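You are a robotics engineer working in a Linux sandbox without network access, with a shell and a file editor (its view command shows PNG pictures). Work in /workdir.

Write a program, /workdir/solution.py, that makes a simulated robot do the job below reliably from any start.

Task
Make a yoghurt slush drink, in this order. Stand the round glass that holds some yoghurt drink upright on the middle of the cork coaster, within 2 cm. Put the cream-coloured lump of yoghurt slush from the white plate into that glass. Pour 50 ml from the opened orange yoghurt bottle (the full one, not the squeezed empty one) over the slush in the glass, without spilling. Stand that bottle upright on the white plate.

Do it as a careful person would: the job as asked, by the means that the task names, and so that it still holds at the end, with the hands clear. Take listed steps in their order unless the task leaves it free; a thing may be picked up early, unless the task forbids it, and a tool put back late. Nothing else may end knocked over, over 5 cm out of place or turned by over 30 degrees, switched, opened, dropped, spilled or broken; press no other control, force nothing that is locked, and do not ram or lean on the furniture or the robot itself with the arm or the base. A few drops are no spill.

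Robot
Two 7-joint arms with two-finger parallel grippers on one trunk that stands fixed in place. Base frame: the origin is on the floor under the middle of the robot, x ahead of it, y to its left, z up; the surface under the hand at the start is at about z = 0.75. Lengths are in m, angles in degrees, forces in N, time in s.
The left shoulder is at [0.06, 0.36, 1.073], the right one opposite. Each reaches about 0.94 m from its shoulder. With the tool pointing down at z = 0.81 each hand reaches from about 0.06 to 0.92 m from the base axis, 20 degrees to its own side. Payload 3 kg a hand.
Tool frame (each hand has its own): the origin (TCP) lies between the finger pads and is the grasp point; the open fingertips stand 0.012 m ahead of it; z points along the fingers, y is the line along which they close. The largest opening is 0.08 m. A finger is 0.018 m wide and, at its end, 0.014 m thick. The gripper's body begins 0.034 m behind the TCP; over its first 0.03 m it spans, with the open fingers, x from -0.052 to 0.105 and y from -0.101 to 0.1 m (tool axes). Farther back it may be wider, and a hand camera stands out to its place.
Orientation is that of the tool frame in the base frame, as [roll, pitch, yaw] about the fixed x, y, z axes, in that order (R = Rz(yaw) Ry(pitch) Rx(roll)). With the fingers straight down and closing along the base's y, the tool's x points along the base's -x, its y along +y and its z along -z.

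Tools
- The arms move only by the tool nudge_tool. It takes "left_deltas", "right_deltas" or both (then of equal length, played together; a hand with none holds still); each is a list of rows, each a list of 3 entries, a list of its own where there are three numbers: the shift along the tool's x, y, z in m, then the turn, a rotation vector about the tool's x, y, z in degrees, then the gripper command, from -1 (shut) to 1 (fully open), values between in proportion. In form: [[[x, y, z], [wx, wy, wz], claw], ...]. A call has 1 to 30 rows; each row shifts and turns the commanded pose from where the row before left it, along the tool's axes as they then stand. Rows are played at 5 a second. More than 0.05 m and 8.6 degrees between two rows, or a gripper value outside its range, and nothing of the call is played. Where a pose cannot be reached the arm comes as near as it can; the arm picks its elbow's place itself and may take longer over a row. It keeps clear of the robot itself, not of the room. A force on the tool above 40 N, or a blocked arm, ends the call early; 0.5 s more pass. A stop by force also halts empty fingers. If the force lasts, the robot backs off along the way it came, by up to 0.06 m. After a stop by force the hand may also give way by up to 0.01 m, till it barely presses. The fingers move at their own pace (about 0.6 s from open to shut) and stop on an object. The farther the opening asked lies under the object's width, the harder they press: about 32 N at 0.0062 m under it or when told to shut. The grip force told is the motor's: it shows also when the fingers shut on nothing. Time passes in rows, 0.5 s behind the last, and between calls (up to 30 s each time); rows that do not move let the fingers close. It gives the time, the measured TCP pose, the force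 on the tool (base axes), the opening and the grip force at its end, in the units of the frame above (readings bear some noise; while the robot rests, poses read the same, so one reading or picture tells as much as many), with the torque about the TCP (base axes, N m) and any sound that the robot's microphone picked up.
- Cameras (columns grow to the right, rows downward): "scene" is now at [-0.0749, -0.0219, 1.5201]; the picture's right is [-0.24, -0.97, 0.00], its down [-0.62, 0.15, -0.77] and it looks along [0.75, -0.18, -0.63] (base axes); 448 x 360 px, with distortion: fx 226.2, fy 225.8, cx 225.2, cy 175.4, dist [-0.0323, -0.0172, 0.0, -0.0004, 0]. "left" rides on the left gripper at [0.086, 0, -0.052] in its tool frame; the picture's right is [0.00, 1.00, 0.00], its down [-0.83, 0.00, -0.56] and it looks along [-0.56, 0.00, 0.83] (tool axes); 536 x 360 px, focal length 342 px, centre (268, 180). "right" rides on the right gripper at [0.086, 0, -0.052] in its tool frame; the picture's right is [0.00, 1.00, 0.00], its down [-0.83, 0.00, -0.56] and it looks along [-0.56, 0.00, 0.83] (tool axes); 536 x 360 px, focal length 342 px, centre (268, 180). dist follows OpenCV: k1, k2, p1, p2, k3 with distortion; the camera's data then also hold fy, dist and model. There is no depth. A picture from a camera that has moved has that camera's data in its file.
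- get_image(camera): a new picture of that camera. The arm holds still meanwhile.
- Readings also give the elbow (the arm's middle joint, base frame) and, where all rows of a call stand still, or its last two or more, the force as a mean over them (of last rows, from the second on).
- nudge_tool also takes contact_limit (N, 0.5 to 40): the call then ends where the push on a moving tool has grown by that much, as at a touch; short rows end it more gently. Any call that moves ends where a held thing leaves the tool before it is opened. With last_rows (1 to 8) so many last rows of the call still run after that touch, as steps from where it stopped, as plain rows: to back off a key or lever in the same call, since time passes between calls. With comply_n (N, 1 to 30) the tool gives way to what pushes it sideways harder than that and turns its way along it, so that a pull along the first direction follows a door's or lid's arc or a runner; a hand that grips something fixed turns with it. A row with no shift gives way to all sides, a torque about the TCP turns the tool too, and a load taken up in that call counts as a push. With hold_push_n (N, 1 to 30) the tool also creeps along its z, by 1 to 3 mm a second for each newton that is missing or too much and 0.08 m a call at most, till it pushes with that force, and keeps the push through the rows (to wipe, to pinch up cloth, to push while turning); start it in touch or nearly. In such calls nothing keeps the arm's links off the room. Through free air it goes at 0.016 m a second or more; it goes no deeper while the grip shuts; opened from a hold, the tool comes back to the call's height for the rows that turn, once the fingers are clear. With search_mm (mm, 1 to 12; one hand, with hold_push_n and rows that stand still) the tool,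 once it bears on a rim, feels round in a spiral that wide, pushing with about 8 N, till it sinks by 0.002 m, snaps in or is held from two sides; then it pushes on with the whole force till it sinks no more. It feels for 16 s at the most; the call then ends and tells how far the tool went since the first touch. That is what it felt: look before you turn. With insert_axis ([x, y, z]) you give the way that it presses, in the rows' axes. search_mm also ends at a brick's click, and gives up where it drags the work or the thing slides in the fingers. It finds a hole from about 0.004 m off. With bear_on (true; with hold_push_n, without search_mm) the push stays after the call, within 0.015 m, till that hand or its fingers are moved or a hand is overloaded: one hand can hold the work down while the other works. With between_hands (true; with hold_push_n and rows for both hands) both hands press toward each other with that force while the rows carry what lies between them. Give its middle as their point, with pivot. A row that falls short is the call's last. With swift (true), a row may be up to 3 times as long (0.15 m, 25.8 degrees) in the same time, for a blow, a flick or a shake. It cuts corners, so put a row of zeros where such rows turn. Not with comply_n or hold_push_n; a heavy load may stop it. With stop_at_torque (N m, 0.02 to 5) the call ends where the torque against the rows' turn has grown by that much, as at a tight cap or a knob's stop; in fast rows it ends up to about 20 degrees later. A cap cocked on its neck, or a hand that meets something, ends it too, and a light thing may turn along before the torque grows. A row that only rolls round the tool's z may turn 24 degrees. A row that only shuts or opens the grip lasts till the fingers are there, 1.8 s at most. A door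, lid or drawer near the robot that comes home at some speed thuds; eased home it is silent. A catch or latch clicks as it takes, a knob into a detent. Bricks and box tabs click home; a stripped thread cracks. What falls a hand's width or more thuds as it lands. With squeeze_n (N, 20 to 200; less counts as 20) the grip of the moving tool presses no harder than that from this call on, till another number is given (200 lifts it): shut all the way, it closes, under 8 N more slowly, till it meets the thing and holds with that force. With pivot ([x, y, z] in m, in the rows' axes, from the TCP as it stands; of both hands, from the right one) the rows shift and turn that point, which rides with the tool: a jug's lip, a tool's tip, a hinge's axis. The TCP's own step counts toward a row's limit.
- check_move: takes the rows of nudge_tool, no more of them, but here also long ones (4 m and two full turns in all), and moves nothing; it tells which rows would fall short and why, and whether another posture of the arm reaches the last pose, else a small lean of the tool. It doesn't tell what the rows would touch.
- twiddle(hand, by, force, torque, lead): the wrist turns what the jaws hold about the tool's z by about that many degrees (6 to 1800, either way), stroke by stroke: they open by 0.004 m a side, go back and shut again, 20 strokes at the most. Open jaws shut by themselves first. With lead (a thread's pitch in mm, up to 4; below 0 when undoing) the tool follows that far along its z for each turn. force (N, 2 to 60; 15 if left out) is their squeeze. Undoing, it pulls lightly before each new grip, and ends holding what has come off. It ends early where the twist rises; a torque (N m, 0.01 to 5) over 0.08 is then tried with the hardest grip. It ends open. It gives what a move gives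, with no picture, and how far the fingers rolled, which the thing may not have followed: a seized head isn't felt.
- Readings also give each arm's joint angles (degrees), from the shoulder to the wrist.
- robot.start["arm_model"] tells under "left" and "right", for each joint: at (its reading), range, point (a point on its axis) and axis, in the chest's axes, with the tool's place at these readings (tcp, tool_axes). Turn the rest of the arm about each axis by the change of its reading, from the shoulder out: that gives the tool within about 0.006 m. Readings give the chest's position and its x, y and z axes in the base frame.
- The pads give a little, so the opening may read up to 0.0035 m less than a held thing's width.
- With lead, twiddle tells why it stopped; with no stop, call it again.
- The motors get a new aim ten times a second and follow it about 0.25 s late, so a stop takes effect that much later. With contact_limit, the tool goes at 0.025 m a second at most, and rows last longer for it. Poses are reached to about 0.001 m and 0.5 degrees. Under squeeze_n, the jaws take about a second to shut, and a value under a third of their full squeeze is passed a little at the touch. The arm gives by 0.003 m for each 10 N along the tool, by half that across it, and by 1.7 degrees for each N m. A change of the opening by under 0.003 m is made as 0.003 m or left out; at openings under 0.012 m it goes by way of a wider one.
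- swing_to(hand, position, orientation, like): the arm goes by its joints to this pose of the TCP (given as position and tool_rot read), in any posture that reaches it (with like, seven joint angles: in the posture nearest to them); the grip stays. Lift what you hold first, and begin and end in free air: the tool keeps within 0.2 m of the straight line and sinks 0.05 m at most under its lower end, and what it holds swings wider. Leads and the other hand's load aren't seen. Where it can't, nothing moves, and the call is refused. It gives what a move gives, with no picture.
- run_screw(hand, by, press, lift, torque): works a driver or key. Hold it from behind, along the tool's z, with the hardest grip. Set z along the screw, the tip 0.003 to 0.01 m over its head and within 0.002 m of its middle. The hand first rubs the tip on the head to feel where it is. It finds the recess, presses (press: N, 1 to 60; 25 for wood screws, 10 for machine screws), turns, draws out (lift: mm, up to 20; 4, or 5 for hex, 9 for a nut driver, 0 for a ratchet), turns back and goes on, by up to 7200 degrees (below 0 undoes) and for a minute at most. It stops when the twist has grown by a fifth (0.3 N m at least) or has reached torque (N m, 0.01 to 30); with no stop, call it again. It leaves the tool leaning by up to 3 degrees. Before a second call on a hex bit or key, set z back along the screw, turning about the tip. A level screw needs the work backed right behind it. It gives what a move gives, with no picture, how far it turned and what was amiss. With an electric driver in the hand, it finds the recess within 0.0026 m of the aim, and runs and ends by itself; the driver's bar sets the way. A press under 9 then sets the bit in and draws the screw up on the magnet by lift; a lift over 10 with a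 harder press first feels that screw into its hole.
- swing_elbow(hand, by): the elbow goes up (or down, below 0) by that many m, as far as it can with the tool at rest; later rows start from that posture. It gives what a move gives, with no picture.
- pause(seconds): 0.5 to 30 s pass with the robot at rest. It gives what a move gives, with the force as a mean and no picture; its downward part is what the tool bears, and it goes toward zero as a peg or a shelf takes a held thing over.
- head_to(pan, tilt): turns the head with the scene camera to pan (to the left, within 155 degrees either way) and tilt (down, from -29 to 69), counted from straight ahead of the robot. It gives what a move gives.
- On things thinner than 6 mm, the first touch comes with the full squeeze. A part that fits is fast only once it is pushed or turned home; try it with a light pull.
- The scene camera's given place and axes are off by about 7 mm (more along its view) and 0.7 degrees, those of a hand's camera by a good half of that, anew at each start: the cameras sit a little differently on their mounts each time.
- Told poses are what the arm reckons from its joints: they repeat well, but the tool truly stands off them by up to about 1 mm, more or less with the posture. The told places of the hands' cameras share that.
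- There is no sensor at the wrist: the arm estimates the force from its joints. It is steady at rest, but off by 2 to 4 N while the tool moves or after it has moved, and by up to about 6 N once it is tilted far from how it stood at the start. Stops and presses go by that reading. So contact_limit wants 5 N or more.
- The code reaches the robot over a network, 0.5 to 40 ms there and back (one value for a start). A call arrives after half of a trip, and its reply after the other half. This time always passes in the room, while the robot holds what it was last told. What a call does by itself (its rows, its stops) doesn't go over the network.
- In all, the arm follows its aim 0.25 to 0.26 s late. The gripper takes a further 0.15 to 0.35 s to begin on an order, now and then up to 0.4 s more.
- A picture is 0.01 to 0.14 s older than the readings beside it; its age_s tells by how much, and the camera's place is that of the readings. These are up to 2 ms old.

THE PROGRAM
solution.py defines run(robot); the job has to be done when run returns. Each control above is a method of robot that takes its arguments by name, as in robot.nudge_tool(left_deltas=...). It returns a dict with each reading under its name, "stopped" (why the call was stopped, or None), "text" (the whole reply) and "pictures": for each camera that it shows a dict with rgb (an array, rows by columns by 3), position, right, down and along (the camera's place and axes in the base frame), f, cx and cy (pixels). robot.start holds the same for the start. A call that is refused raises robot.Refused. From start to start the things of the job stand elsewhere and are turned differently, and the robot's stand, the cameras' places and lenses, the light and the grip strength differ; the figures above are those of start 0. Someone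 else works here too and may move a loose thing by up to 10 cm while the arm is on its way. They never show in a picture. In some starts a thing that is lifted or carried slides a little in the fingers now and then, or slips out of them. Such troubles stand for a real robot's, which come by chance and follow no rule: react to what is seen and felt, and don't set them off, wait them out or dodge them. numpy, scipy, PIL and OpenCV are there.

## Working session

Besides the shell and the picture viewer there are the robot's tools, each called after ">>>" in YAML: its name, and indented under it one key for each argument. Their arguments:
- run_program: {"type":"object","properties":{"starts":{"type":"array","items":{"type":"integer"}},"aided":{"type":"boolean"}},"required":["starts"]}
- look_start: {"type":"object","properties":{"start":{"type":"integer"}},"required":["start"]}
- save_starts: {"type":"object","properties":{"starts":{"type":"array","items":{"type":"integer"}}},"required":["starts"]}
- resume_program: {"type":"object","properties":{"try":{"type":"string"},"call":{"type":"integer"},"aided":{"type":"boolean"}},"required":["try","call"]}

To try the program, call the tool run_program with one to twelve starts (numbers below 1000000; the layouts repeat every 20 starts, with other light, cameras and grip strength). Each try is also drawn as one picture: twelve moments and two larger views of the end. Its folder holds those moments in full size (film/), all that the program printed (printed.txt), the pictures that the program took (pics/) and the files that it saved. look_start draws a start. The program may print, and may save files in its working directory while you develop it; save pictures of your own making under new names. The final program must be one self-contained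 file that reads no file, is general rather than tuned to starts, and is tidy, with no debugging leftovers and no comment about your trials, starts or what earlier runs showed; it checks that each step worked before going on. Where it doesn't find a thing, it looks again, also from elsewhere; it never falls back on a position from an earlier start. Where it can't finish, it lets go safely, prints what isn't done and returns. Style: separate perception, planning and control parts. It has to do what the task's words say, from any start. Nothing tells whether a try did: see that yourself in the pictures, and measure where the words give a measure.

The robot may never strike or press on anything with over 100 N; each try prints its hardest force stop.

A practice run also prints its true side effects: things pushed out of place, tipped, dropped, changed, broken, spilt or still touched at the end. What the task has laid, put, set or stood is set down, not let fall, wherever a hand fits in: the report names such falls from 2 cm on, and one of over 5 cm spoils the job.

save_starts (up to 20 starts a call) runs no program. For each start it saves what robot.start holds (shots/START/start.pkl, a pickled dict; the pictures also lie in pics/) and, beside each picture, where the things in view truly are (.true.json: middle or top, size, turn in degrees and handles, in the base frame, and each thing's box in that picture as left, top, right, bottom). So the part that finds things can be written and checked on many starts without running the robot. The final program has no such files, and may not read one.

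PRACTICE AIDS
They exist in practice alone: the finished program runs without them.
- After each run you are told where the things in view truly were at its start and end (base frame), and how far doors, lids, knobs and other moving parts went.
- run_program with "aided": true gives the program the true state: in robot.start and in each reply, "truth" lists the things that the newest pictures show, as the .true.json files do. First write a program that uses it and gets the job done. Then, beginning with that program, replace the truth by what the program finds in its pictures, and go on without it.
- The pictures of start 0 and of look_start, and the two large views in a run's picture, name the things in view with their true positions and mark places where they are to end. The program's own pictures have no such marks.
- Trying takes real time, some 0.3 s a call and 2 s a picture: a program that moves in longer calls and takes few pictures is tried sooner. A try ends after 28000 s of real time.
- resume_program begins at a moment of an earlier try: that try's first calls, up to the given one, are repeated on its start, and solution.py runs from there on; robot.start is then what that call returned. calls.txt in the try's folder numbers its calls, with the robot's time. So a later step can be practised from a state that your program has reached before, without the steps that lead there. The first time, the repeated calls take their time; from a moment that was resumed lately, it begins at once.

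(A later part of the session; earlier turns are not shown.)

```bash
cd /workdir && cat src/c_planning.py src/d_control.py
```

```text
# ======================================================================================
# Planning
# ======================================================================================

HEADINGS = tuple(np.arange(-180.0, 180.0, 15.0))
MAX_TILT = 80.0


class World:
    """Where the things of the job stand, and how far any point is from all the rest."""

    CORNER = np.array([-0.1, -0.9, TABLE])
    CELL = np.array([0.005, 0.005, 0.01])
    CELLS = (260, 370, 56)
    TRUNK_RADIUS = 0.16

    def __init__(self, feet, points):
        self.feet = feet
        self.back = np.percentile(points[:, 0], 99.5)
        points = points[points[:, 2] > TABLE + 0.014]
        for kind, foot in feet.items():
            beside = np.linalg.norm((points - foot)[:, :2], axis=1) > kind.radius + 0.015
            points = points[beside | (points[:, 2] > foot[2] + kind.height + 0.04)]
        points = points[cKDTree(points).query_ball_point(points, 0.012, return_length=True) >= 15]
        cells = np.rint((points - self.CORNER) / self.CELL).astype(int)
        cells = cells[np.all((cells >= 0) & (cells < self.CELLS), 1)]
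        tops = np.full(self.CELLS[:2], -1)
        np.maximum.at(tops, (cells[:, 0], cells[:, 1]), cells[:, 2])
        free = np.arange(self.CELLS[2]) > tops[..., None]
        self.distance = ndimage.distance_transform_edt(free, self.CELL).astype(np.float32)

    def seat(self, place):
        """The height at which a thing stands at this place."""
        return TABLE + max(kind.seat * (gap(self.feet[kind], place) < kind.radius) for kind in (COASTER, PLATE))

    def seat_on(self, kind):
        return self.feet[kind] + kind.seat * UP

    def clearance(self, centres, radii, ignore=()):
        """The least gap between each set of balls and the things around."""
        cells = np.moveaxis((centres - self.CORNER) / self.CELL, -1, 0)
        gaps = ndimage.map_coordinates(self.distance, cells, order=1, mode="nearest")
        gaps = np.minimum(gaps, np.linalg.norm(centres[..., :2], axis=-1) - self.TRUNK_RADIUS)
        gaps = np.minimum(gaps, self.back - centres[..., 0])
        for kind in GRIPS:
            if kind in self.feet and kind not in ignore:
                offsets = centres - self.feet[kind]
                beside = np.maximum(np.linalg.norm(offsets[..., :2], axis=-1) - kind.radius, 0)
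                gaps = np.minimum(gaps, np.hypot(beside, np.maximum(offsets[..., 2] - kind.height, 0)))
        return (gaps - radii).min(-1)


class Kinematics:
    """An arm's joints and links, for many postures at once."""

    def __init__(self, start, hand):
        model = start["arm_model"][hand]
        chest, origin = np.array(start["chest axes"]), np.array(start["chest position"])
        self.zero = np.array(model["at"])
        self.low, self.high = np.array(model["range"]).T
        self.points = np.array(model["point"]) @ chest + origin
        axes = np.array(model["axis"]) @ chest
        self.axes = axes / np.linalg.norm(axes, axis=1, keepdims=True)
        self.tcp = np.array(model["tcp"]) @ chest + origin
        self.tool = Rotation.from_matrix((np.array(model["tool_axes"]) @ chest).T).as_matrix()

    def forward(self, joints):
        """The tool's place and axes, and each joint's point and axis."""
        turn, shift = np.eye(3)[None], np.zeros((len(joints), 3))
        points, axes = [], []
        for point, axis, angles in zip(self.points, self.axes, np.radians(joints - self.zero).T):
            points.append(turn @ point + shift)
            turn = turn @ Rotation.from_rotvec(angles[:, None] * axis).as_matrix()
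            axes.append(turn @ axis)
            shift = points[-1] - turn @ point
        return turn @ self.tcp + shift, turn @ self.tool, np.stack(points, 1), np.stack(axes, 1)

    def follow(self, joints, poses):
        """Go on to nearby poses with little motion of the joints. Gives joints, misses and joint points."""
        goal, middle, half = tool_axes(poses), (self.low + self.high) / 2, (self.high - self.low) / 2
        for rounds_left in range(3, -1, -1):
            place, tool, points, axes = self.forward(joints)
            miss = np.c_[poses[:, :3] - place, 0.15 * np.cross(tool, goal, axis=1).sum(2)]
            if not rounds_left:
                return joints, np.linalg.norm(miss, axis=1), points
            jacobian = np.concatenate([np.cross(axes, place[:, None] - points), 0.3 * axes], 2)
            shy = -0.1 * (rounds_left == 3) * ((joints - middle) / half) ** 7
            needed = (miss - np.einsum("nj,njk->nk", shy, jacobian))[..., None]
            step = jacobian @ np.linalg.solve(jacobian.transpose(0, 2, 1) @ jacobian + 2e-4 * np.eye(6), needed)
            joints = np.clip(joints + np.degrees(np.clip(shy + step[..., 0], -0.5, 0.5)), self.low, self.high)

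    def margin(self, joints):
        return np.minimum(joints - self.low, self.high - joints).min(-1)


def hand_balls(opening):
    """Balls [x, y, z, radius] in the tool's frame that cover the hand."""
    fingers = [(0, side * (opening / 2 + y), z, radius) for side in (-1, 1)
               for y, z, radius in ((0.007, 0.003, 0.011), (0.012, -0.012, 0.013), (0.015, -0.026, 0.013))]
    palm = [(0, y, z, radius) for y in np.linspace(-0.078, 0.078, 6) for z, radius in ((-0.056, 0.026), (-0.08, 0.033))]
    camera = [(0.092, 0, -0.067, 0.027), (0.06, 0, -0.08, 0.025), (-0.04, 0, -0.067, 0.028)]
    wrist = [(0, 0, -0.12, 0.055), (0, 0.06, -0.13, 0.035), (0, -0.06, -0.13, 0.035), (0, 0, -0.165, 0.06),
             (0, 0, -0.21, 0.06)]
    return np.array(fingers + palm + camera + wrist)


def between(paths, reach=0.04, turn=12.0):
    """Paths [path, pose, 5] with more poses filled in, so that no step is longer than given."""
    parts = [paths[:, :1]]
    for first, last in zip(np.moveaxis(paths[:, :-1], 1, 0), np.moveaxis(paths[:, 1:], 1, 0)):
        step = last - first
        count = int(np.ceil(max(np.linalg.norm(step[:, :3], axis=1).max() / reach, abs(step[:, 3:]).max() / turn)))
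        parts.append(first[:, None] + step[:, None] * np.linspace(0, 1, count + 1)[1:, None])
    return np.concatenate(parts, 1)


def raised(pose, by):
    return pose + np.r_[by * UP, 0, 0]


def look_pose(point, heading, pitch, distance=0.24, slant=30.0):
    """A pose from which the hand's camera sees a point from above, looking back by no more than slant."""
    pose = np.r_[np.zeros(3), heading, pitch]
    sight = direction(heading, min(pitch + CAMERA_PITCH - 6, 90 + slant))
    pose[:3] = point - distance * sight - tool_axes(pose) @ CAMERA_PLACE
    return pose


def grasp_poses(grip, foot, heading, pitch):
    """Where to look at a thing from, where the fingers are just over it, and where they grasp it."""
    grasp = np.r_[foot + grip.height * UP, heading, pitch]
    slope = max(pitch, 65)
    rise = grip.kind.height - grip.height + FINGERTIP + 0.02
    over = grasp - np.r_[direction(heading, slope) * rise / np.sin(np.radians(slope)), 0, 0]
    return look_pose(foot + grip.kind.height * UP, heading, min(pitch, 100)), over, grasp


def pick_leg(grip, foot, heading, pitch):
    look, over, grasp = grasp_poses(grip, foot, heading, pitch)
    return np.array([look, over, grasp, raised(grasp, 0.04)])


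def stand_leg(grip, foot, heading, pitch):
    look, over, down = grasp_poses(grip, foot, heading, pitch)
    return np.array([raised(down, 0.065), raised(down, 0.04), down, over, look])


def drop_in_leg(glass, heading, pitch):
    """Bring the fingertips down to the rim of the glass, and leave again."""
    rim = glass + GLASS.height * UP
    low, look = np.r_[rim + (FINGERTIP + 0.003) * UP, heading, pitch], look_pose(rim, heading, pitch, 0.19)
    return np.array([look, raised(low, 0.05), low, raised(low, 0.03), look])


def pour_pose(glass, mouth, heading, pitch, tilt):
    """The pose that holds the bottle tilted, its lip inside the rim and its wall just clear of it.

    The mouth is given in the tool's frame; at the tilt 0 the bottle hangs upright beside the glass.
    """
    inset, angle = 0.018, np.radians(max(tilt, 1))
    height = min(0.075, (inset * np.cos(angle) + 0.002) / np.sin(angle))
    back = GLASS.profile[-1][0] - np.interp(tilt, [0, 18], [-0.03, inset])
    lip = glass + (GLASS.height + height) * UP - back * direction(heading)
    pose = np.r_[np.zeros(3), heading, pitch + tilt]
    pose[:3] = lip - BOTTLE.radius * direction(heading, tilt) - tool_axes(pose) @ mouth
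    return pose


def pour_leg(glass, mouth, heading, pitch, tilt):
    poses = [pour_pose(glass, mouth, heading, pitch, angle) for angle in (0, 18, 40, tilt, 40, 18, 0)]
    return np.array([raised(poses[0], 0.05)] + poses)


def nominal_mouth(pitch):
    """Where the mouth of a freshly grasped bottle is in the tool's frame."""
    return (BOTTLE.height - GRIPS[BOTTLE].height) * UP @ tool_axes(np.r_[np.zeros(3), 0, pitch])


def bottle_holds(depth):
    """Millilitres in the upright bottle when the drink stands at a depth under its lip."""
    depths = np.linspace(depth, BOTTLE.height - BOTTLE_BORE[0][1], 200)
    return 1e6 * np.ptp(depths) * np.pi * np.mean(bore_at(depths) ** 2)


def bottle_keeps(tilt):
    """Millilitres that stay in the bottle at a tilt."""
    depths = np.linspace(0, BOTTLE.height - BOTTLE_BORE[0][1], 200)
    radii = bore_at(depths)
    shores = np.clip((radii[0] - depths / np.tan(np.radians(tilt))) / radii, -1, 1)
    return 1e6 * np.ptp(depths) * np.mean(radii ** 2 * (np.arccos(shores) - shores * np.sqrt(1 - shores ** 2)))


def tilt_that_keeps(millilitres):
    tilts = np.arange(MAX_TILT, 0, -1)
    return float(np.interp(millilitres, [bottle_keeps(tilt) for tilt in tilts], tilts))


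@dataclass(frozen=True)
class Stage:
    """A stretch of work: leg(heading, pitch) gives its poses. With a load the tool keeps its pitch."""
    leg: object
    target: Kind = None
    load: Grip = None
    pitches: tuple = ()
    headings: tuple = HEADINGS


@dataclass(frozen=True, eq=False)
class Plan:
    """A heading and a pitch for each stage, and the path through all of them."""
    cost: float
    choices: np.ndarray
    path: np.ndarray

    @property
    def route(self):
        """The way to the first stage."""
        return self.path[1:4]


class Planner:
    """Chooses headings, pitches and heights that keep the arm within its range and clear of things."""

    HEIGHTS = (0.0, 0.13, 0.17, 0.22, 0.28, 0.36, 0.45)
    ROOM = 0.03
    BEAM = 90

    def __init__(self, start, world):
        self.world = world
        self.arms = {hand: Kinematics(start, hand) for hand in HANDS}

    def plans(self, hand, pose, joints, stages):
        """All good ways for a hand through the stages, best first."""
        paths, choices, joints, costs = pose[None, None], np.zeros((1, 0, 2)), joints[None], np.zeros(1)
        for stage in stages:
            parents, options, legs, leg_costs = self._options(stage, paths[:, -1])
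            if not len(parents):
                return []
            routes, route_costs = self._routes(stage, paths[parents, -1], legs[:, 0])
            joints, arm_costs = self._track(hand, stage, joints[parents], np.hstack([routes, legs]))
            costs = costs[parents] + leg_costs + route_costs + arm_costs
            kept = [index for index in np.argsort(costs)[:self.BEAM] if np.isfinite(costs[index])]
            if not kept:
                return []
            paths = np.hstack([paths[parents], routes[:, 1:], legs[:, 1:]])[kept]
            choices = np.hstack([choices[parents], options[:, None]])[kept]
            joints, costs = joints[kept], costs[kept]
        return [Plan(*fields) for fields in zip(costs, choices, paths)]

    def _crowding(self, clearance):
        return np.where(clearance > 0.002, 3 * ramp(clearance, self.ROOM, 0) ** 2, np.inf)

    def _clearance(self, stage, paths, ignore=()):
        """The least gap between the hand with its load and the things around, along each path."""
        poses = between(paths, 0.03, 15)
        balls = hand_balls(OPEN)
        centres = poses[..., None, :3] + balls[:, :3] @ np.swapaxes(tool_axes(poses), -1, -2)
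        clearance = self.world.clearance(centres, balls[:, 3], ignore)
        if stage.load:
            kind = stage.load.kind
            axis = direction(poses[..., 3], poses[..., 4] - poses[:, :1, 4] - 90)
            heights = np.linspace(0.7 * kind.radius, kind.height - 0.7 * kind.radius, 3) - stage.load.height
            centres = poses[..., None, :3] + heights[:, None] * axis[..., None, :]
            clearance = np.minimum(clearance, self.world.clearance(centres, kind.radius, tuple(ignore) + (kind,)))
        return clearance.min(1)

    def _options(self, stage, ends):
        """The clear legs of a stage, paired with the paths that they can follow and turned either way round."""
        pitches = np.unique(ends[:, 4]) if stage.load else stage.pitches
        choices = np.array(list(itertools.product(stage.headings, pitches)))
        legs = np.array([stage.leg(heading, pitch) for heading, pitch in choices])
        costs = self._crowding(self._clearance(stage, legs, (stage.target,)))
        if not stage.load:
            costs += abs(choices[:, 1] - pitches[0]) / 60
        laps = 360 * (np.round(ends[:, 3] / 360)[:, None, None] + np.array([-1, 0, 1]))
        usable = (abs(choices[:, 0, None] + laps - ends[:, 3, None, None]) < 280) & np.isfinite(costs)[:, None]
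        if stage.load:
            usable &= (choices[:, 1] == ends[:, 4, None])[..., None]
        parents, chosen, lap = np.nonzero(usable)
        choices, legs = choices[chosen], legs[chosen]
        choices[:, 0] += laps[parents, 0, lap]
        legs[..., 3] += laps[parents, 0, lap, None]
        return parents, choices, legs, costs[chosen]

    def _routes(self, stage, starts, goals):
        """Up, across and down between poses, no higher than needed."""
        best, costs = np.zeros((len(starts), 4, 5)), np.full(len(starts), np.inf)
        ignore = (stage.load.kind,) if stage.load else ()
        for height in self.HEIGHTS:
            todo = np.flatnonzero(costs > height)
            if not len(todo):
                break
            routes = np.stack([starts, starts, goals, goals], 1)[todo]
            routes[:, 1:3, 2] = np.maximum(routes[:, 1:3, 2], TABLE + height)
            at_start = self._clearance(stage, routes[:, :1], ignore)
            allowance = np.maximum(0.008 - at_start, 0)
            new_costs = self._crowding(self._clearance(stage, routes, ignore) + allowance) + height
            better = new_costs <= costs[todo]
            best[todo[better]], costs[todo[better]] = routes[better], new_costs[better]
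        return best, costs

    def _track(self, hand, stage, joints, paths):
        """Follow paths with the arm's model. Gives the joints at their ends and what they cost."""
        arm = self.arms[hand]
        misses, margins, clearances, travel = [], [], [], 0.0
        for poses in np.moveaxis(between(paths, 0.06, 15), 1, 0)[1:]:
            previous = joints
            joints, miss, points = arm.follow(joints, poses)
            forearm = points[:, 5, None] + np.linspace(0, 1, 6)[:, None] * (points[:, 3] - points[:, 5])[:, None]
            clearances.append(np.minimum(self.world.clearance(forearm, 0.075, (stage.load and stage.load.kind,)),
                                         forearm[..., 2].min(1) - TABLE - 0.075))
            misses.append(miss)
            margins.append(arm.margin(joints))
            travel = travel + abs(joints - previous).sum(1)
        costs = 2 * ramp(np.min(margins, 0), 25, 0) ** 2 + self._crowding(np.min(clearances, 0)) + travel / 1500
        return joints, np.where(np.max(misses, 0) < 0.003, costs, np.inf)


# ======================================================================================
# Control
# ======================================================================================

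class Setback(Exception):
    """Something went otherwise than planned, and the step has to be taken up again."""


@dataclass(frozen=True)
class Pace:
    """Top speed, acceleration and turning speed of a move."""
    speed: float
    acceleration: float
    turning: float


BRISK = Pace(0.22, 0.7, 40.0)
GENTLE = Pace(0.14, 0.25, 30.0)
POURING = Pace(0.14, 0.25, 17.0)
ROW_TIME = 0.2
MAX_ROWS = 30


class Body:
    """The robot's calls and its newest readings."""

    def __init__(self, robot):
        self.robot, self.reading = robot, robot.start

    def nudge(self, hand, rows, **options):
        self.reading = self.robot.nudge_tool(**{hand + "_deltas": rows}, **options)
        return self.reading["stopped"]

    def pause(self, seconds):
        self.reading = self.robot.pause(seconds=seconds)

    def picture(self, hand):
        return self.robot.get_image(camera=hand)["pictures"][hand]

    def would_reach(self, hand, rows):
        reply = self.robot.check_move(**{hand + "_deltas": rows})
        return not any("would fall short" in key for key in reply)


class Arm:
    """Moves one hand along poses and works its fingers."""

    def __init__(self, body, hand):
        self.body, self.hand = body, hand
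        self.claw = 1.0
        place, axes = self.tool()
        heading = np.degrees(np.arctan2(axes[0, 1], -axes[1, 1]))
        pitch = np.degrees(np.arctan2(-axes[2, 2], axes[:, 2] @ direction(heading)))
        self.pose = np.r_[place, heading, pitch]

    def tool(self):
        return read_tool(self.body.reading, self.hand)

    @property
    def joints(self):
        return np.array(self.body.reading[self.hand + "_joint angles"])

    @property
    def opening(self):
        return self.body.reading[self.hand + "_grip_width"]

    def rows(self, poses):
        """Rows that lead from the measured pose through these poses."""
        place, axes = self.tool()
        rows = []
        for pose, goal in zip(poses, tool_axes(poses)):
            turn = Rotation.from_matrix(axes.T @ goal).as_rotvec(degrees=True)
            rows.append([(axes.T @ (pose[:3] - place)).tolist(), turn.tolist(), self.claw])
            place, axes = pose[:3], goal
        return rows

    def can_follow(self, path):
        """Ask the robot whether the arm reaches along a path, as far as one question goes."""
        poses = between(path[None], 0.5, 60)[0]
        steps = abs(np.diff(poses, axis=0))
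        fits = (np.cumsum(np.linalg.norm(steps[:, :3], axis=1)) < 3.9) & (np.cumsum(steps[:, 3:].sum(1)) < 700)
        return self.body.would_reach(self.hand, self.rows(poses[1:][fits][:MAX_ROWS]))

    def sweep(self, poses, pace):
        """Move through poses in one smooth go, or in several if it takes long."""
        path = np.vstack([self.pose, poses])
        steps = np.diff(path, axis=0)
        lengths = np.linalg.norm(steps[:, :3], axis=1)
        times = np.r_[0, np.cumsum(np.maximum(lengths / pace.speed, np.hypot(*steps[:, 3:].T) / pace.turning))]
        parts = int(np.pi / 2 * times[-1] / (MAX_ROWS * ROW_TIME)) + 1
        duration = max(np.pi / 2 * times[-1] / parts, np.pi * np.sqrt(lengths.sum() / parts / (2 * pace.acceleration)))
        eased = (1 - np.cos(np.linspace(0, np.pi, int(duration / ROW_TIME) + 2)[1:])) / 2
        for part in range(parts):
            self._play(np.array([np.interp((part + eased) * times[-1] / parts, times, values) for values in path.T]).T)

    def go(self, poses, pace):
        """Move to each pose in turn, coming to rest at each."""
        for pose in np.atleast_2d(poses):
            if abs(pose - self.pose).max() > 2e-4:
                self.sweep([pose], pace)

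    def feel_toward(self, pose, step=0.002, force=6.0):
        """Creep straight to a pose. Tells whether something was touched on the way."""
        count = min(MAX_ROWS, int(np.linalg.norm((pose - self.pose)[:3]) / step) + 1)
        return self._play(np.linspace(self.pose, pose, count + 1)[1:], contact_limit=force)

    def _play(self, poses, **options):
        stopped = self.body.nudge(self.hand, self.rows(poses), **options)
        place, axes = self.tool()
        turns = Rotation.from_matrix(axes.T @ tool_axes(poses)).magnitude()
        misses = np.linalg.norm(poses[:, :3] - place, axis=1) + 0.2 * turns
        if not stopped and misses[-1] < 0.015:
            self.pose = poses[-1]
            return False
        self.pose = np.r_[place, poses[misses.argmin(), 3:]]
        if stopped and "contact_limit" in options:
            return True
        raise Setback(f"the {self.hand} arm did not get through a move ({stopped or 'it fell short'})")

    def _set_fingers(self, claw, **options):
        self.claw = claw
        self.body.nudge(self.hand, [[[0, 0, 0], [0, 0, 0], claw]] * 3, **options)
        for _ in range(6):
            before = self.opening
            self.body.pause(0.5)
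            if abs(self.opening - before) < 0.0005:
                break

    def close(self, force):
        self._set_fingers(-1.0, squeeze_n=force)

    def open(self):
        self._set_fingers(1.0)
```

```bash
cd /workdir && cat src/e_job.py src/z_dev.py
```

```text
# ======================================================================================
# The job
# ======================================================================================

SURVEY_HEIGHT = TABLE + 0.45
SURVEY_STATIONS = {
    "left": ((0.42, 0.48, 72), (0.66, 0.46, 82), (0.66, 0.20, 82)),
    "right": ((0.42, -0.12, 72), (0.66, -0.16, 82))}
PARKING = {"left": np.array([0.36, 0.56, SURVEY_HEIGHT]), "right": np.array([0.36, -0.56, SURVEY_HEIGHT])}


class Job:
    """Takes the steps of the job in their order, checks each, and takes it up again after a setback."""

    def __init__(self, robot):
        self.start = robot.start
        self.body = Body(robot)
        self.arms = {hand: Arm(self.body, hand) for hand in HANDS}
        self.cameras = {hand: HandCamera(robot.start, hand) for hand in HANDS}
        self.world = self.planner = None
        self.arm = None
        self.load = None
        self.taken_from = self.let_go_over = None
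        self.lump_in = False
        self.gauge_headings = HEADINGS
        self.mouth = None
        self.drink_depth = None
        self.fill = None
        self.pouring_over = False

    # ---- the order of the work

    def work(self):
        self.survey()
        for _ in range(24):
            step = self.next_step()
            if not step:
                return
            try:
                step()
            except Setback as setback:
                print(f"Trying again: {setback}.")
                self.check_load()
        raise Failure("there were too many setbacks")

    def next_step(self):
        held = self.load and self.load.kind
        if held is GLASS:
            return lambda: self.stand_on(COASTER)
        if held is LUMP:
            return self.put_lump_in
        if held is BOTTLE:
            return (lambda: self.stand_on(PLATE)) if self.pouring_over else self.pour
        if not self.lump_in and LUMP not in self.world.feet:
            return self.check_lump
        if not self.stands_on(GLASS, COASTER, 0.016 if self.lump_in else 0.007):
            return lambda: self.pick(GLASS, [self.standing(GLASS, COASTER)])
        if not self.lump_in:
            return lambda: self.pick(LUMP, [self.dropping_in()])
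        if self.fill is None:
            return self.gauge
        if not (self.pouring_over and self.stands_on(BOTTLE, PLATE, 0.03)):
            pouring = [] if self.pouring_over else [self.pouring()]
            return lambda: self.pick(BOTTLE, pouring + [self.standing(BOTTLE, PLATE)])
        return None

    def stands_on(self, kind, base, within):
        return bool(self.world) and kind in self.world.feet and gap(self.world.feet[kind], self.world.feet[base]) < within

    @property
    def poured(self):
        return self.fill - bottle_holds(self.drink_depth) if self.fill else 0.0

    def left_undone(self):
        steps = {
            "stand the glass on the coaster": self.stands_on(GLASS, COASTER, 0.02),
            "put the slush into the glass": self.lump_in,
            f"pour {PORTION_ML:.0f} ml ({self.poured:.0f} ml were measured)": abs(self.poured - PORTION_ML) < 7,
            "stand the bottle on the plate": self.stands_on(BOTTLE, PLATE, 0.04)}
        return [step for step, done in steps.items() if not done]

    # ---- looking

    def survey(self):
        """Look over the table with both hands' cameras: find the things of the job and map all others."""
        for arm in self.arms.values():
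            arm.go([np.r_[arm.pose[:2], SURVEY_HEIGHT, arm.pose[3:]], np.r_[PARKING[arm.hand], arm.pose[3:]]], BRISK)
        views, points = [], []
        for shift in (0.0, 0.05):
            for hand in HANDS:
                for first, middle, last in self.survey_with(self.arms[hand], shift):
                    views += [first, middle, last]
                    points.append(stereo_points(middle, [first, last]))
            feet = {kind: agree([find(view, kind, TABLE) for view in views]) for kind in KINDS if kind is not LUMP}
            if feet[PLATE] is not None:
                feet[LUMP] = agree([find(view, LUMP, TABLE + PLATE.seat, feet[PLATE], PLATE.radius) for view in views])
            missing = [kind.name for kind in KINDS if feet.get(kind) is None]
            if not missing:
                self.world = World(feet, np.vstack(points))
                self.planner = Planner(self.start, self.world)
                return
        raise Failure("the " + " and the ".join(missing) + " could not be found")

    def survey_with(self, arm, shift):
        """Three views, close together, from each of a hand's stations."""
        home, pictures = arm.pose, []
        for x, y, pitch in SURVEY_STATIONS[arm.hand]:
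            for dx, dy in ((0, 0), (0, -0.06), (-0.06, -0.06)):
                arm.go(np.r_[x + dx - shift, y + dy - 2 * shift, SURVEY_HEIGHT, home[3], pitch], BRISK)
                pictures.append(self.body.picture(arm.hand))
        arm.go(home, BRISK)
        camera = self.cameras[arm.hand]
        camera.calibrate(pictures)
        views = [camera.view(picture) for picture in pictures]
        return list(zip(views[::3], views[1::3], views[2::3]))

    def view(self, kind):
        """A new view of a thing, without what may hide a part of it: the load, and the things that stand on it."""
        feet = {other: foot for other, foot in self.world.feet.items() if kind.seat and other in GRIPS}
        if self.load:
            feet[self.load.kind] = self.arm.tool()[0] - (self.load.height + 0.003) * UP
        blockers = [other.hull(foot) for other, foot in feet.items()]
        return self.cameras[self.arm.hand].view(self.body.picture(self.arm.hand), self.arm.opening, blockers)

    def spot(self, kind, view, within):
        """Look for a thing around the place where it was last seen."""
        last, cover = self.world.feet[kind], 0.4 if kind.seat else 0.65
        sighting = find(view, kind, last[2], last, within, cover)
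        if sighting and not kind.seat and abs(self.world.seat(sighting.foot) - last[2]) > 0.001:
            sighting = find(view, kind, self.world.seat(sighting.foot), sighting.foot, 0.02, cover)
        return sighting

    def confirm(self, kind):
        """Take a thing's exact place from a new view, and give that view. Search if it isn't where it was."""
        view = self.view(kind)
        sighting = self.spot(kind, view, 0.015)
        if not (sighting and sighting.score > 0.4):
            self.search(kind, self.world.feet[kind])
            raise Setback(f"the {kind.name} was not seen where it was expected")
        self.world.feet[kind] = sighting.foot
        return view

    def recheck(self, kind, retreat):
        """Make sure from close by that a thing is still in its place; else back off."""
        sighting = self.spot(kind, self.view(kind), 0.012)
        if not (sighting and sighting.score > 0.25 and gap(sighting.foot, self.world.feet[kind]) < 0.007):
            self.go(retreat)
            raise Setback(f"the {kind.name} was not seen in its place from close by")

    def search(self, kind, around):
        """Look for a thing from several places around the one where it should be."""
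        self.world.feet[kind] = around
        sightings = []
        for dx, dy in ((0, 0), (0, 1), (0, -1), (-1, 0), (1, 0), (-1, 2), (-1, -2), (1, 2), (1, -2), (-2, 0), (2, 0)):
            point = around + [0.09 * dx, 0.09 * dy, kind.height]
            stage = Stage(lambda heading, pitch: look_pose(point, heading, pitch, 0.34)[None], None, self.load,
                          (self.arm.pose[4], 80))
            plan = self.best_plan([stage])
            if plan:
                self.go(plan.route)
                sightings.append(self.spot(kind, self.view(kind), 0.3))
                foot = agree(sightings)
                if foot is not None:
                    self.world.feet[kind] = foot
                    return
        raise Failure(f"the {kind.name} could not be found again")

    # ---- getting there

    def standing(self, kind, base):
        grip, foot = GRIPS[kind], self.world.seat_on(base)
        return Stage(lambda heading, pitch: stand_leg(grip, foot, heading, pitch), kind, grip)

    def dropping_in(self):
        return Stage(lambda heading, pitch: drop_in_leg(self.world.feet[GLASS], heading, pitch), GLASS, GRIPS[LUMP])

    def pouring(self):
        glass, tilt = self.world.feet[GLASS], tilt_that_keeps(self.fill - 1.3 * PORTION_ML)
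        return Stage(lambda heading, pitch: pour_leg(glass, nominal_mouth(pitch), heading, pitch, tilt),
                     GLASS, GRIPS[BOTTLE])

    def plans(self, arm, stages):
        return self.planner.plans(arm.hand, arm.pose, arm.joints, stages)

    def best_plan(self, stages):
        """The best plan that the robot says it can follow, or None. After a no, unlike plans are tried first."""
        plans, refused = self.plans(self.arm, stages), []
        while plans and len(refused) < 15:
            plan = min(plans, key=lambda one: one.cost + sum(np.mean(one.choices == no.choices) for no in refused))
            if self.arm.can_follow(plan.path):
                return plan
            plans.remove(plan)
            refused.append(plan)
        return None

    def arms_for(self, stages):
        """The arms that could do these stages, best first."""
        if self.load:
            return [self.arm]
        plans = {arm: self.plans(arm, stages) for arm in self.arms.values()}
        able = [arm for arm in plans if plans[arm]]
        return sorted(able, key=lambda arm: plans[arm][0].cost + 0.3 * (arm is not self.arm))

    def set_out(self, stages):
        """Go to where the first stage begins. Gives its heading and pitch."""
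        for arm in self.arms_for(stages):
            if self.arm not in (None, arm):
                self.park()
            self.arm = arm
            plan = self.best_plan(stages) or (self.load and self.best_plan(stages[:1]))
            if plan:
                self.go(plan.route)
                return plan.choices[0]
        raise Failure(f"no clear way was found to work with the {stages[0].target.name}")

    def park(self):
        stage = Stage(lambda heading, pitch: np.r_[PARKING[self.arm.hand], heading, pitch][None], pitches=(90,))
        plan = self.best_plan([stage])
        self.go(plan.route if plan else np.r_[self.arm.pose[:2], SURVEY_HEIGHT, self.arm.pose[3:]])

    def go(self, poses):
        for pose in np.atleast_2d(poses):
            self.arm.go(pose, GENTLE if self.load else BRISK)
            if self.load and not self.holds(self.load):
                raise Setback(f"the {self.load.kind.name} slipped out of the fingers")

    # ---- taking and putting down

    def holds(self, grip):
        return abs(self.arm.opening - grip.width) < 0.008

    def below(self, place):
        """Where a thing comes to stand under a place."""
        return np.r_[place[:2], self.world.seat(place)]

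    def let_go(self):
        self.load, self.let_go_over = None, self.below(self.arm.pose)
        self.arm.open()

    def check_load(self):
        """After a setback: if the load is gone, find where it has come to stand."""
        if self.load:
            self.body.pause(1.5)
            if not self.holds(self.load):
                kind = self.load.kind
                self.let_go()
                self.go(raised(self.arm.pose, 0.06))
                if kind is not LUMP:
                    self.search(kind, self.let_go_over)

    def pick(self, kind, later_stages):
        grip = GRIPS[kind]

        def leg(heading, pitch):
            return pick_leg(grip, self.world.feet[kind], heading, pitch)

        heading, pitch = self.set_out([Stage(leg, kind, None, grip.pitches)] + later_stages)
        self.confirm(kind)
        look, over, grasp, lifted = leg(heading, pitch)
        self.go(over)
        self.recheck(kind, look)
        touched = self.arm.feel_toward(grasp, 0.004, 8.0)
        if not touched:
            self.arm.close(grip.force)
        if touched or not self.holds(grip):
            self.arm.open()
            self.go([over, look])
            raise Setback(f"the fingers did not get hold of the {kind.name}")
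        self.load, self.taken_from, self.mouth = grip, self.world.feet.pop(kind), nominal_mouth(pitch)
        self.go(lifted)

    def stand_on(self, base):
        kind = self.load.kind
        heading, pitch = self.set_out([self.standing(kind, base)])
        self.confirm(base)
        leg = stand_leg(self.load, self.world.seat_on(base), heading, pitch)
        self.go(leg[1])
        self.recheck(base, leg[0])
        self.set_down(leg)
        self.confirm(kind)
        self.confirm(base)

    def set_down(self, leg):
        """Lower the load till it stands, let go and draw back."""
        _, near, down, over, look = leg
        self.go(near)
        for _ in range(4):
            height = self.arm.pose[2]
            touched = self.arm.feel_toward(raised(down, -0.012))
            if not touched or self.arm.pose[2] < down[2] + 0.003 or self.arm.pose[2] > height - 0.002:
                break
        self.world.feet[self.load.kind] = self.below(down)
        self.let_go()
        self.go([raised(over, max(0.0, self.arm.pose[2] - down[2])), look])

    def put_lump_in(self):
        heading, pitch = self.set_out([self.dropping_in()])
        self.confirm(GLASS)
        look, near, low, clear, _ = drop_in_leg(self.world.feet[GLASS], heading, pitch)
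        self.go(near)
        self.recheck(GLASS, look)
        self.arm.feel_toward(low)
        self.let_go()
        self.go([clear, look])

    def check_lump(self):
        """The lump has left the fingers: see whether it is in the glass, and if not, find where it lies."""
        rim = self.world.feet[GLASS] + GLASS.height * UP
        self.set_out([Stage(lambda heading, pitch: look_pose(rim, heading, pitch)[None], GLASS, None, (90, 98))])
        self.lump_in = shows_slush(self.confirm(GLASS), self.world.feet[GLASS])
        if not self.lump_in:
            self.search(LUMP, self.let_go_over)

    # ---- pouring

    def gauge(self):
        """See how full the bottle is. Where glare hides the drink, the next look is from another side."""
        mouth = self.world.feet[BOTTLE] + BOTTLE.height * UP
        stage = Stage(lambda heading, pitch: look_pose(mouth, heading, pitch, 0.17, 45)[None], BOTTLE, None,
                      (107,), self.gauge_headings)
        heading, _ = self.set_out([stage])
        self.drink_depth = gauge_bottle(self.view(BOTTLE), mouth)
        if self.drink_depth is None:
            self.gauge_headings = [other for other in self.gauge_headings if direction(other) @ direction(heading) < 0.9]
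            self.search(BOTTLE, self.world.feet[BOTTLE])
            raise Setback("the drink in the bottle could not be seen")
        self.fill = bottle_holds(self.drink_depth)

    def pour(self):
        """Tilt the bottle just so far that the portion runs out; add to it if the level shows that it fell short."""
        heading, pitch = self.set_out([self.pouring(), self.standing(BOTTLE, PLATE)])
        self.confirm(GLASS)
        above = self.arm.pose
        self.go(pour_pose(self.world.feet[GLASS], self.mouth, heading, pitch, 0))
        self.body.pause(1.5)
        self.sight_drink(np.arange(-0.004, 0.04, 0.001), [self.drink_depth])
        if self.slide() > 0.009:
            self.put_back()
            raise Setback("the bottle has slid in the fingers")
        self.recheck(GLASS, above)
        rest = self.fill - PORTION_ML
        for _ in range(3):
            self.tip(heading, pitch, tilt_that_keeps(rest))
            self.body.pause(2.0)
            seen = self.sight_drink([0.0], np.arange(self.drink_depth, 0.085, 0.001))
            if not seen or self.poured > 0.85 * PORTION_ML:
                break
            rest -= PORTION_ML - self.poured
        self.pouring_over = True

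    def tip(self, heading, pitch, tilt):
        """Tilt the bottle over the glass, let it run, and right it again whatever happens."""
        def poses(first, last):
            return [pour_pose(self.world.feet[GLASS], self.mouth, heading, pitch, angle)
                    for angle in np.linspace(first, last, 30)]

        try:
            self.arm.sweep(poses(0, 18), GENTLE)
            self.arm.sweep(poses(18, tilt), POURING)
            self.body.pause(2.5)
        except Setback as setback:
            print(f"Breaking off the pour: {setback}.")
        self.arm.sweep(poses(self.arm.pose[4] - pitch, 0), GENTLE)
        if not self.holds(self.load):
            raise Setback("the bottle slipped out of the fingers")

    def sight_drink(self, slides, depths):
        """Look into the held bottle for its mouth and the drink's level. Tells whether they were seen."""
        view = self.cameras[self.arm.hand].view(self.body.picture(self.arm.hand), None)
        place, axes = self.arm.tool()
        seen = look_into_bottle(view, place + axes @ self.mouth, slides, depths)
        if seen:
            self.mouth, self.drink_depth = (seen[0] - place) @ axes, seen[1]
        return bool(seen)

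    def slide(self):
        """How far the held bottle has slid down since it was grasped."""
        return BOTTLE.height - self.load.height - self.arm.tool()[1][2] @ self.mouth

    # ---- ending

    def put_back(self):
        """Stand the load where it was taken from or, if there is no way there, straight below."""
        grip = self.load
        plan = self.best_plan([Stage(lambda heading, pitch: stand_leg(grip, self.taken_from, heading, pitch),
                                     grip.kind, grip)])
        if plan:
            self.go(plan.route)
        foot = self.taken_from if plan else self.below(self.arm.pose)
        self.set_down(stand_leg(grip, foot, *self.arm.pose[3:]))

    def finish(self):
        """Put back whatever is still held, and bring the hand clear."""
        if self.load:
            self.put_back()
        if self.arm:
            self.park()


def run(robot):
    job = Job(robot)
    for part in (job.work, job.finish):
        try:
            part()
        except (Failure, Setback, robot.Refused) as trouble:
            print(f"Stopped: {trouble}.")
    undone = job.left_undone()
    print("Not done: " + "; ".join(undone) + "." if undone else f"Done; {job.poured:.0f} ml were poured.")


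# ---- development hooks
import pickle as _pk, time as _time, traceback as _tb
_logf = open('log.txt', 'w')
_T = {}
_KEY={GLASS:'round glass',COASTER:'coaster',PLATE:'side plate',LUMP:'lump of yoghurt slush',BOTTLE:'opened yoghurt bottle'}
np.set_printoptions(precision=3, suppress=True, linewidth=220)
def _log(*a): print(*a, file=_logf, flush=True)
_J = []
def _wrap(cls, name, after):
    f = getattr(cls, name)
    def g(self, *a, **k):
        t = _time.process_time()
        r = f(self, *a, **k)
        after(self, r, a, _time.process_time() - t)
        return r
    setattr(cls, name, g)
_N = [0]
def _picture(self, hand):
    r = self.robot.get_image(camera=hand); _N[0] += 1
    _T.update({t['name']: t for t in r.get('truth', [])})
    j = _J[0]
    _pk.dump(dict(pic=r['pictures'][hand], hand=hand, truth=dict(_T), read={k: v for k, v in self.reading.items() if k not in ('pictures', 'truth', 'arm_model')},
                  load=j.load and j.load.kind.name, feet=j.world and {k.name: v for k, v in j.world.feet.items()}, by=[f.name for f in _tb.extract_stack()[-6:-1]]), open(f'p{_N[0]:02d}.pkl', 'wb'))
    return r['pictures'][hand]
Body.picture = _picture
def _err(kind, foot):
    t = _T.get(_KEY[kind]); return ((foot - np.array(t['centre']))[:2] * 1e3).round(1) if t else ''
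_wrap(Job, '__init__', lambda s, r, a, t: (_J.append(s), _pk.dump(s.start, open('start.pkl', 'wb'))))
_wrap(World, '__init__', lambda s, r, a, t: (_pk.dump(({k.name: v for k, v in a[0].items()}, a[1]), open('world.pkl', 'wb')), _log('world', {k.name: (v, _err(k, v)) for k, v in s.feet.items()}, 'back', s.back)))
_wrap(Job, 'spot', lambda s, r, a, t: _log(f'  p{_N[0]} spot', a[0].name, a[2], r and (round(r.score, 2), r.foot, _err(a[0], r.foot))))
_wrap(Planner, 'plans', lambda s, r, a, t: _log(f'  plans {a[0]} n={len(r)} {t:.1f}s', r and round(r[0].cost, 2)))
_wrap(Arm, 'can_follow', lambda s, r, a, t: r or _log('  check fails', s.hand, a[0][3:, 3].round(), _CK[0]))
_CK = [0]
def _would(self, hand, rows):
    reply = self.robot.check_move(**{hand + "_deltas": rows}); _CK[0] = (len(rows), reply['text'][:200])
    return not any("would fall short" in key for key in reply)
Body.would_reach = _would
_wrap(Job, 'best_plan', lambda s, r, a, t: _log('PLAN', s.arm.hand, r and (float(round(r.cost, 2)), r.choices.tolist(), 'z', r.route[:, 2]), _time.strftime('%H:%M:%S')))
def _nudged(s, r, a, t):
    h = a[0]; q = s.reading
    _log(f"    t{q['time_s']} {h[0]} n{len(a[1])}", q[h + '_position'], 'w', q[h + '_grip_width'], 'F', q[h + '_ft_force'], 'q', np.round(q[h + '_joint angles']).astype(int).tolist(), (r or '')[:110], *[v for k, v in q.items() if 'sound' in k or 'heard' in k])
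_wrap(Body, 'nudge', _nudged)
_wrap(Job, 'sight_drink', lambda s, r, a, t: _log(f'MEASURE p{_N[0]} seen {r} depth {s.drink_depth * 1e3:.1f} poured {s.poured:.1f} slide {s.slide() * 1e3:.1f} mouth', (s.mouth - nominal_mouth(s.arm.pose[4])) * 1e3, f'{t:.1f}s'))
_wrap(Job, 'gauge', lambda s, r, a, t: _log(f'MEASURE p{_N[0]} gauge {s.drink_depth * 1e3:.1f} fill {s.fill:.1f} tilt {tilt_that_keeps(s.fill - 50):.1f}'))
```

>>> resume_program:
  try: "020_start26"
  call: 73
  aided: true

```text
start 26: the program ran to its end; ended at 126 s after 10 calls; force stops 0; side effects: none; picture: runs/023_start26/film.png
truly, at the start (base frame, m): round glass middle [0.802, -0.109, 0.796], turned -90.0 degrees; coaster middle [0.368, 0.17, 0.753], turned -121.0 degrees; lump of yoghurt slush middle [0.44, -0.18, 0.777], turned -90.0 degrees; opened yoghurt bottle middle [0.779, 0.166, 0.799], turned 56.0 degrees; side plate middle [0.44, -0.18, 0.76], turned -90.0 degrees; mug middle [0.52, 0.295, 0.797], turned 110.0 degrees; syrup pump middle [0.868, 0.245, 0.959], slid to -0.0 (shut 0.0, open 0.013); blue ice cream ball middle [0.563, -0.37, 0.779], turned -10.0 degrees; green ice cream ball middle [0.581, -0.338, 0.779], turned -50.0 degrees; lid middle [0.685, 0.5, 0.981], turned -78.0 degrees; green ice cream ball middle [0.618, -0.338, 0.779], turned -90.0 degrees; green ice cream ball middle [0.618, -0.402, 0.779], turned -170.0 degrees; blue ice cream ball middle [0.637, -0.371, 0.779], turned -130.0 degrees; small bowl middle [0.6, -0.37, 0.773], turned -90.0 degrees; green ice cream ball middle [0.578, -0.383, 0.767], turned 150.0 degrees; blue ice cream ball middle [0.58, -0.358, 0.767], turned 110.0 degrees
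truly, at the end (base frame, m): round glass middle [0.372, 0.159, 0.802], turned -41.0 degrees; coaster middle [0.368, 0.17, 0.753], turned -121.0 degrees; lump of yoghurt slush middle [0.374, 0.15, 0.782], turned 99.0 degrees; opened yoghurt bottle middle [0.779, 0.166, 0.799], turned 56.0 degrees; side plate middle [0.44, -0.18, 0.76], turned -90.0 degrees; mug middle [0.52, 0.295, 0.797], turned 110.0 degrees; tall glass middle [0.54, 0.4, 0.825], turned -90.0 degrees; paper straw middle [0.522, 0.481, 0.858], turned -84.0 degrees; crumpled foil lid middle [0.701, 0.132, 0.753], turned -38.0 degrees; paper straw middle [0.535, 0.485, 0.858], turned -50.0 degrees; paper straw middle [0.542, 0.491, 0.858], turned -37.0 degrees; paper straw middle [0.495, 0.53, 0.858], turned 145.0 degrees; paper straw middle [0.502, 0.536, 0.858], turned 134.0 degrees; paper straw middle [0.547, 0.499, 0.858], turned -26.0 degrees; pint glass middle [0.519, 0.511, 0.825], turned -90.0 degrees; paper straw middle [0.55, 0.507, 0.858], turned -14.0 degrees
truly, parts that move: syrup pump slides from 0 (shut) to 13 (open) mm: -0 at the start, -0 to -0 on the way, -0 at the end
RESULT d [0.3 0.2] off [1. 0.] tilt 5 kick [  3. -10.] 0.0 spin 154.0 motion [0. 0. 0.] at [  2.  -9. -20.]
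```

```bash
cd /workdir && cat dev/lu.py; for r in runs/020_start26 runs/020_start29 runs/020_start33 runs/020_start36; do echo $r; grep PLAN $r/log.txt | head -6; done; cat runs/023_start26/log.txt; cat runs/023_start26/calls.txt | tail -14
```

```text
from dl import *
for run in sys.argv[1:]:
    ds=[L(f) for f in sorted(glob.glob(run+'/p[0-9][0-9].pkl'))[15:]]
    idx=[i for i,d in enumerate(ds) if d.get('load')=='lump of slush']
    if not idx or idx[-1]+1>=len(ds): continue
    G,U='round glass','lump of yoghurt slush'
    def head(d):
        p,a=S.read_tool(d['read'],d['hand']); return p,a,np.degrees(np.arctan2(a[0,1],-a[1,1]))
    pre,d,post=ds[idx[0]-1],ds[idx[-1]],ds[idx[-1]+1]
    p,a,h=head(d); t=d['truth']; 
    print(run[5:],'grasp h %.0f'%head(pre)[2],'lump-tool',((np.array(pre['truth'][U]['centre'])-head(pre)[0])@head(pre)[1]*1e3).round(1)[:2],'w',d['read'][d['hand']+'_grip_width'],'held',((np.array(t[U]['centre'])-p)@a*1e3).round(1),'tilt',t[U]['tilt'],'off',((np.array(t[U]['centre'])-t[G]['centre'])@a*1e3).round()[:2],'spin',post['truth'][U]['yaw']-t[U]['yaw'],'kick',((np.array(post['truth'][G]['centre'])-t[G]['centre'])@a*1e3).round()[:2],'states',len({tuple(x['truth'][U]['centre']) for x in ds[idx[-1]+1:]}),'of',len(ds)-idx[-1]-1)
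runs/020_start26
PLAN right (1.26, [[-105.0, 95.0], [-60.0, 95.0]], 'z', array([1.2  , 1.006, 1.006])) 22:51:47
PLAN right (1.13, [[-60.0, 95.0]], 'z', array([0.868, 0.899, 0.899])) 22:52:04
PLAN right (0.42, [[-45.0, 90.0], [-15.0, 90.0]], 'z', array([1.012, 0.958, 0.958])) 22:52:36
PLAN right (0.16, [[-15.0, 90.0]], 'z', array([0.822, 0.963, 0.963])) 22:52:50
PLAN right (0.01, [[-15.0, 90.0]], 'z', array([0.963, 1.008, 1.008])) 22:53:42
PLAN right (0.2, [[-105.0, 90.0]], 'z', array([1.008, 1.2  , 1.2  ])) 22:53:53
runs/020_start29
PLAN right (1.26, [[-105.0, 95.0], [-75.0, 95.0]], 'z', array([1.2  , 1.006, 1.006])) 22:51:45
PLAN right (0.92, [[-75.0, 95.0]], 'z', array([0.868, 0.899, 0.899])) 22:52:02
PLAN right (0.28, [[-90.0, 90.0], [-75.0, 90.0]], 'z', array([1.012, 0.958, 0.958])) 22:52:31
PLAN right (0.23, [[-90.0, 90.0], [-75.0, 90.0]], 'z', array([0.958, 0.958, 0.958])) 22:52:40
PLAN right (0.12, [[-75.0, 90.0]], 'z', array([0.822, 0.963, 0.963])) 22:52:52
PLAN right (0.01, [[-75.0, 90.0]], 'z', array([0.963, 1.008, 1.008])) 22:53:26
runs/020_start33
PLAN right (1.33, [[-105.0, 95.0], [-90.0, 95.0]], 'z', array([1.2  , 1.006, 1.006])) 22:51:44
PLAN right (1.47, [[-90.0, 95.0]], 'z', array([0.868, 0.899, 0.899])) 22:52:02
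PLAN right (0.35, [[-60.0, 90.0], [-45.0, 90.0]], 'z', array([1.012, 0.958, 0.958])) 22:52:29
PLAN right (0.12, [[-45.0, 90.0]], 'z', array([0.822, 0.963, 0.963])) 22:52:43
PLAN right (0.01, [[-45.0, 90.0]], 'z', array([0.963, 1.008, 1.008])) 22:53:30
PLAN right (0.15, [[-105.0, 90.0]], 'z', array([1.008, 1.2  , 1.2  ])) 22:53:42
runs/020_start36
PLAN right (1.31, [[-105.0, 95.0], [-120.0, 95.0]], 'z', array([1.2  , 1.006, 1.006])) 22:51:44
PLAN right (0.84, [[-120.0, 95.0]], 'z', array([0.868, 0.899, 0.899])) 22:52:02
PLAN right (0.33, [[-45.0, 90.0], [-60.0, 90.0]], 'z', array([1.012, 0.958, 0.958])) 22:52:28
PLAN right (0.14, [[-45.0, 90.0]], 'z', array([0.822, 0.963, 0.963])) 22:52:44
PLAN right (0.01, [[-45.0, 90.0]], 'z', array([0.963, 1.008, 1.008])) 22:53:31
PLAN right (0.12, [[-90.0, 90.0]], 'z', array([1.008, 1.2  , 1.2  ])) 22:53:42
    t119.7 r n3 [0.3707, 0.17, 0.8615] w 0.0562 F [0.4, -0.6, 0.9] q [33, 31, 28, 112, -21, 41, -92] 
    t121.2 r n3 [0.3707, 0.169, 0.8613] w 0.0799 F [0.4, -0.7, 1.5] q [33, 31, 28, 112, -21, 42, -92] 
70 111.1 s get_image
71 112.7 s nudge_tool
72 112.7 s get_image
73 118.5 s nudge_tool
74 118.5 s get_image
75 119.7 s nudge_tool
76 119.7 s get_image
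77 121.2 s nudge_tool
78 122.2 s pause
79 125.8 s pause
80 125.8 s get_image
81 125.9 s get_image
82 125.9 s get_image
83 126.0 s get_image
```

```bash
cd /workdir && python dev/lu.py runs/020_start26 runs/020_start29 runs/020_start33 runs/020_start36 2>&1 | tail -30; ls runs
```

```text
020_start26 grasp h -45 lump-tool [-2.1  1.4] w 0.0562 held [-0.5  1.2  3.4] tilt 5 off [ 0. -1.] spin 52.0 kick [0. 1.] states 12 of 12
020_start29 grasp h -90 lump-tool [-2.5 -0.4] w 0.0571 held [-2.4  0.1  5.5] tilt 0 off [-3.  1.] spin -10.0 kick [-2.  1.] states 2 of 12
020_start33 grasp h -60 lump-tool [1.1 1.7] w 0.0568 held [2.6 0.6 3.5] tilt 4 off [1. 0.] spin -73.0 kick [-4. -7.] states 9 of 12
020_start36 grasp h -45 lump-tool [-1.4 -1.1] w 0.0561 held [-1.9  0.1  4.1] tilt 4 off [-1.  2.] spin 5.0 kick [-2.  8.] states 2 of 2
002_start0
003_start0
004_start0
005_start0
006_start13
006_start17
006_start18
006_start2
006_start3
006_start5
006_start6
006_start9
007_start0
007_start13
007_start22
007_start7
008_start0
008_start13
009_start0
010_start0
010_start13
011_start0
012_start0
013_start0
014_start0
015_start0
016_start0
017_start1
017_start12
017_start16
017_start18
017_start27
017_start4
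017_start6
017_start9
018_start16
018_start33
018_start45
018_start58
018_start62
018_start71
019_start16
019_start45
020_start26
020_start29
020_start33
020_start36
021_start26
022_start26
023_start26
```

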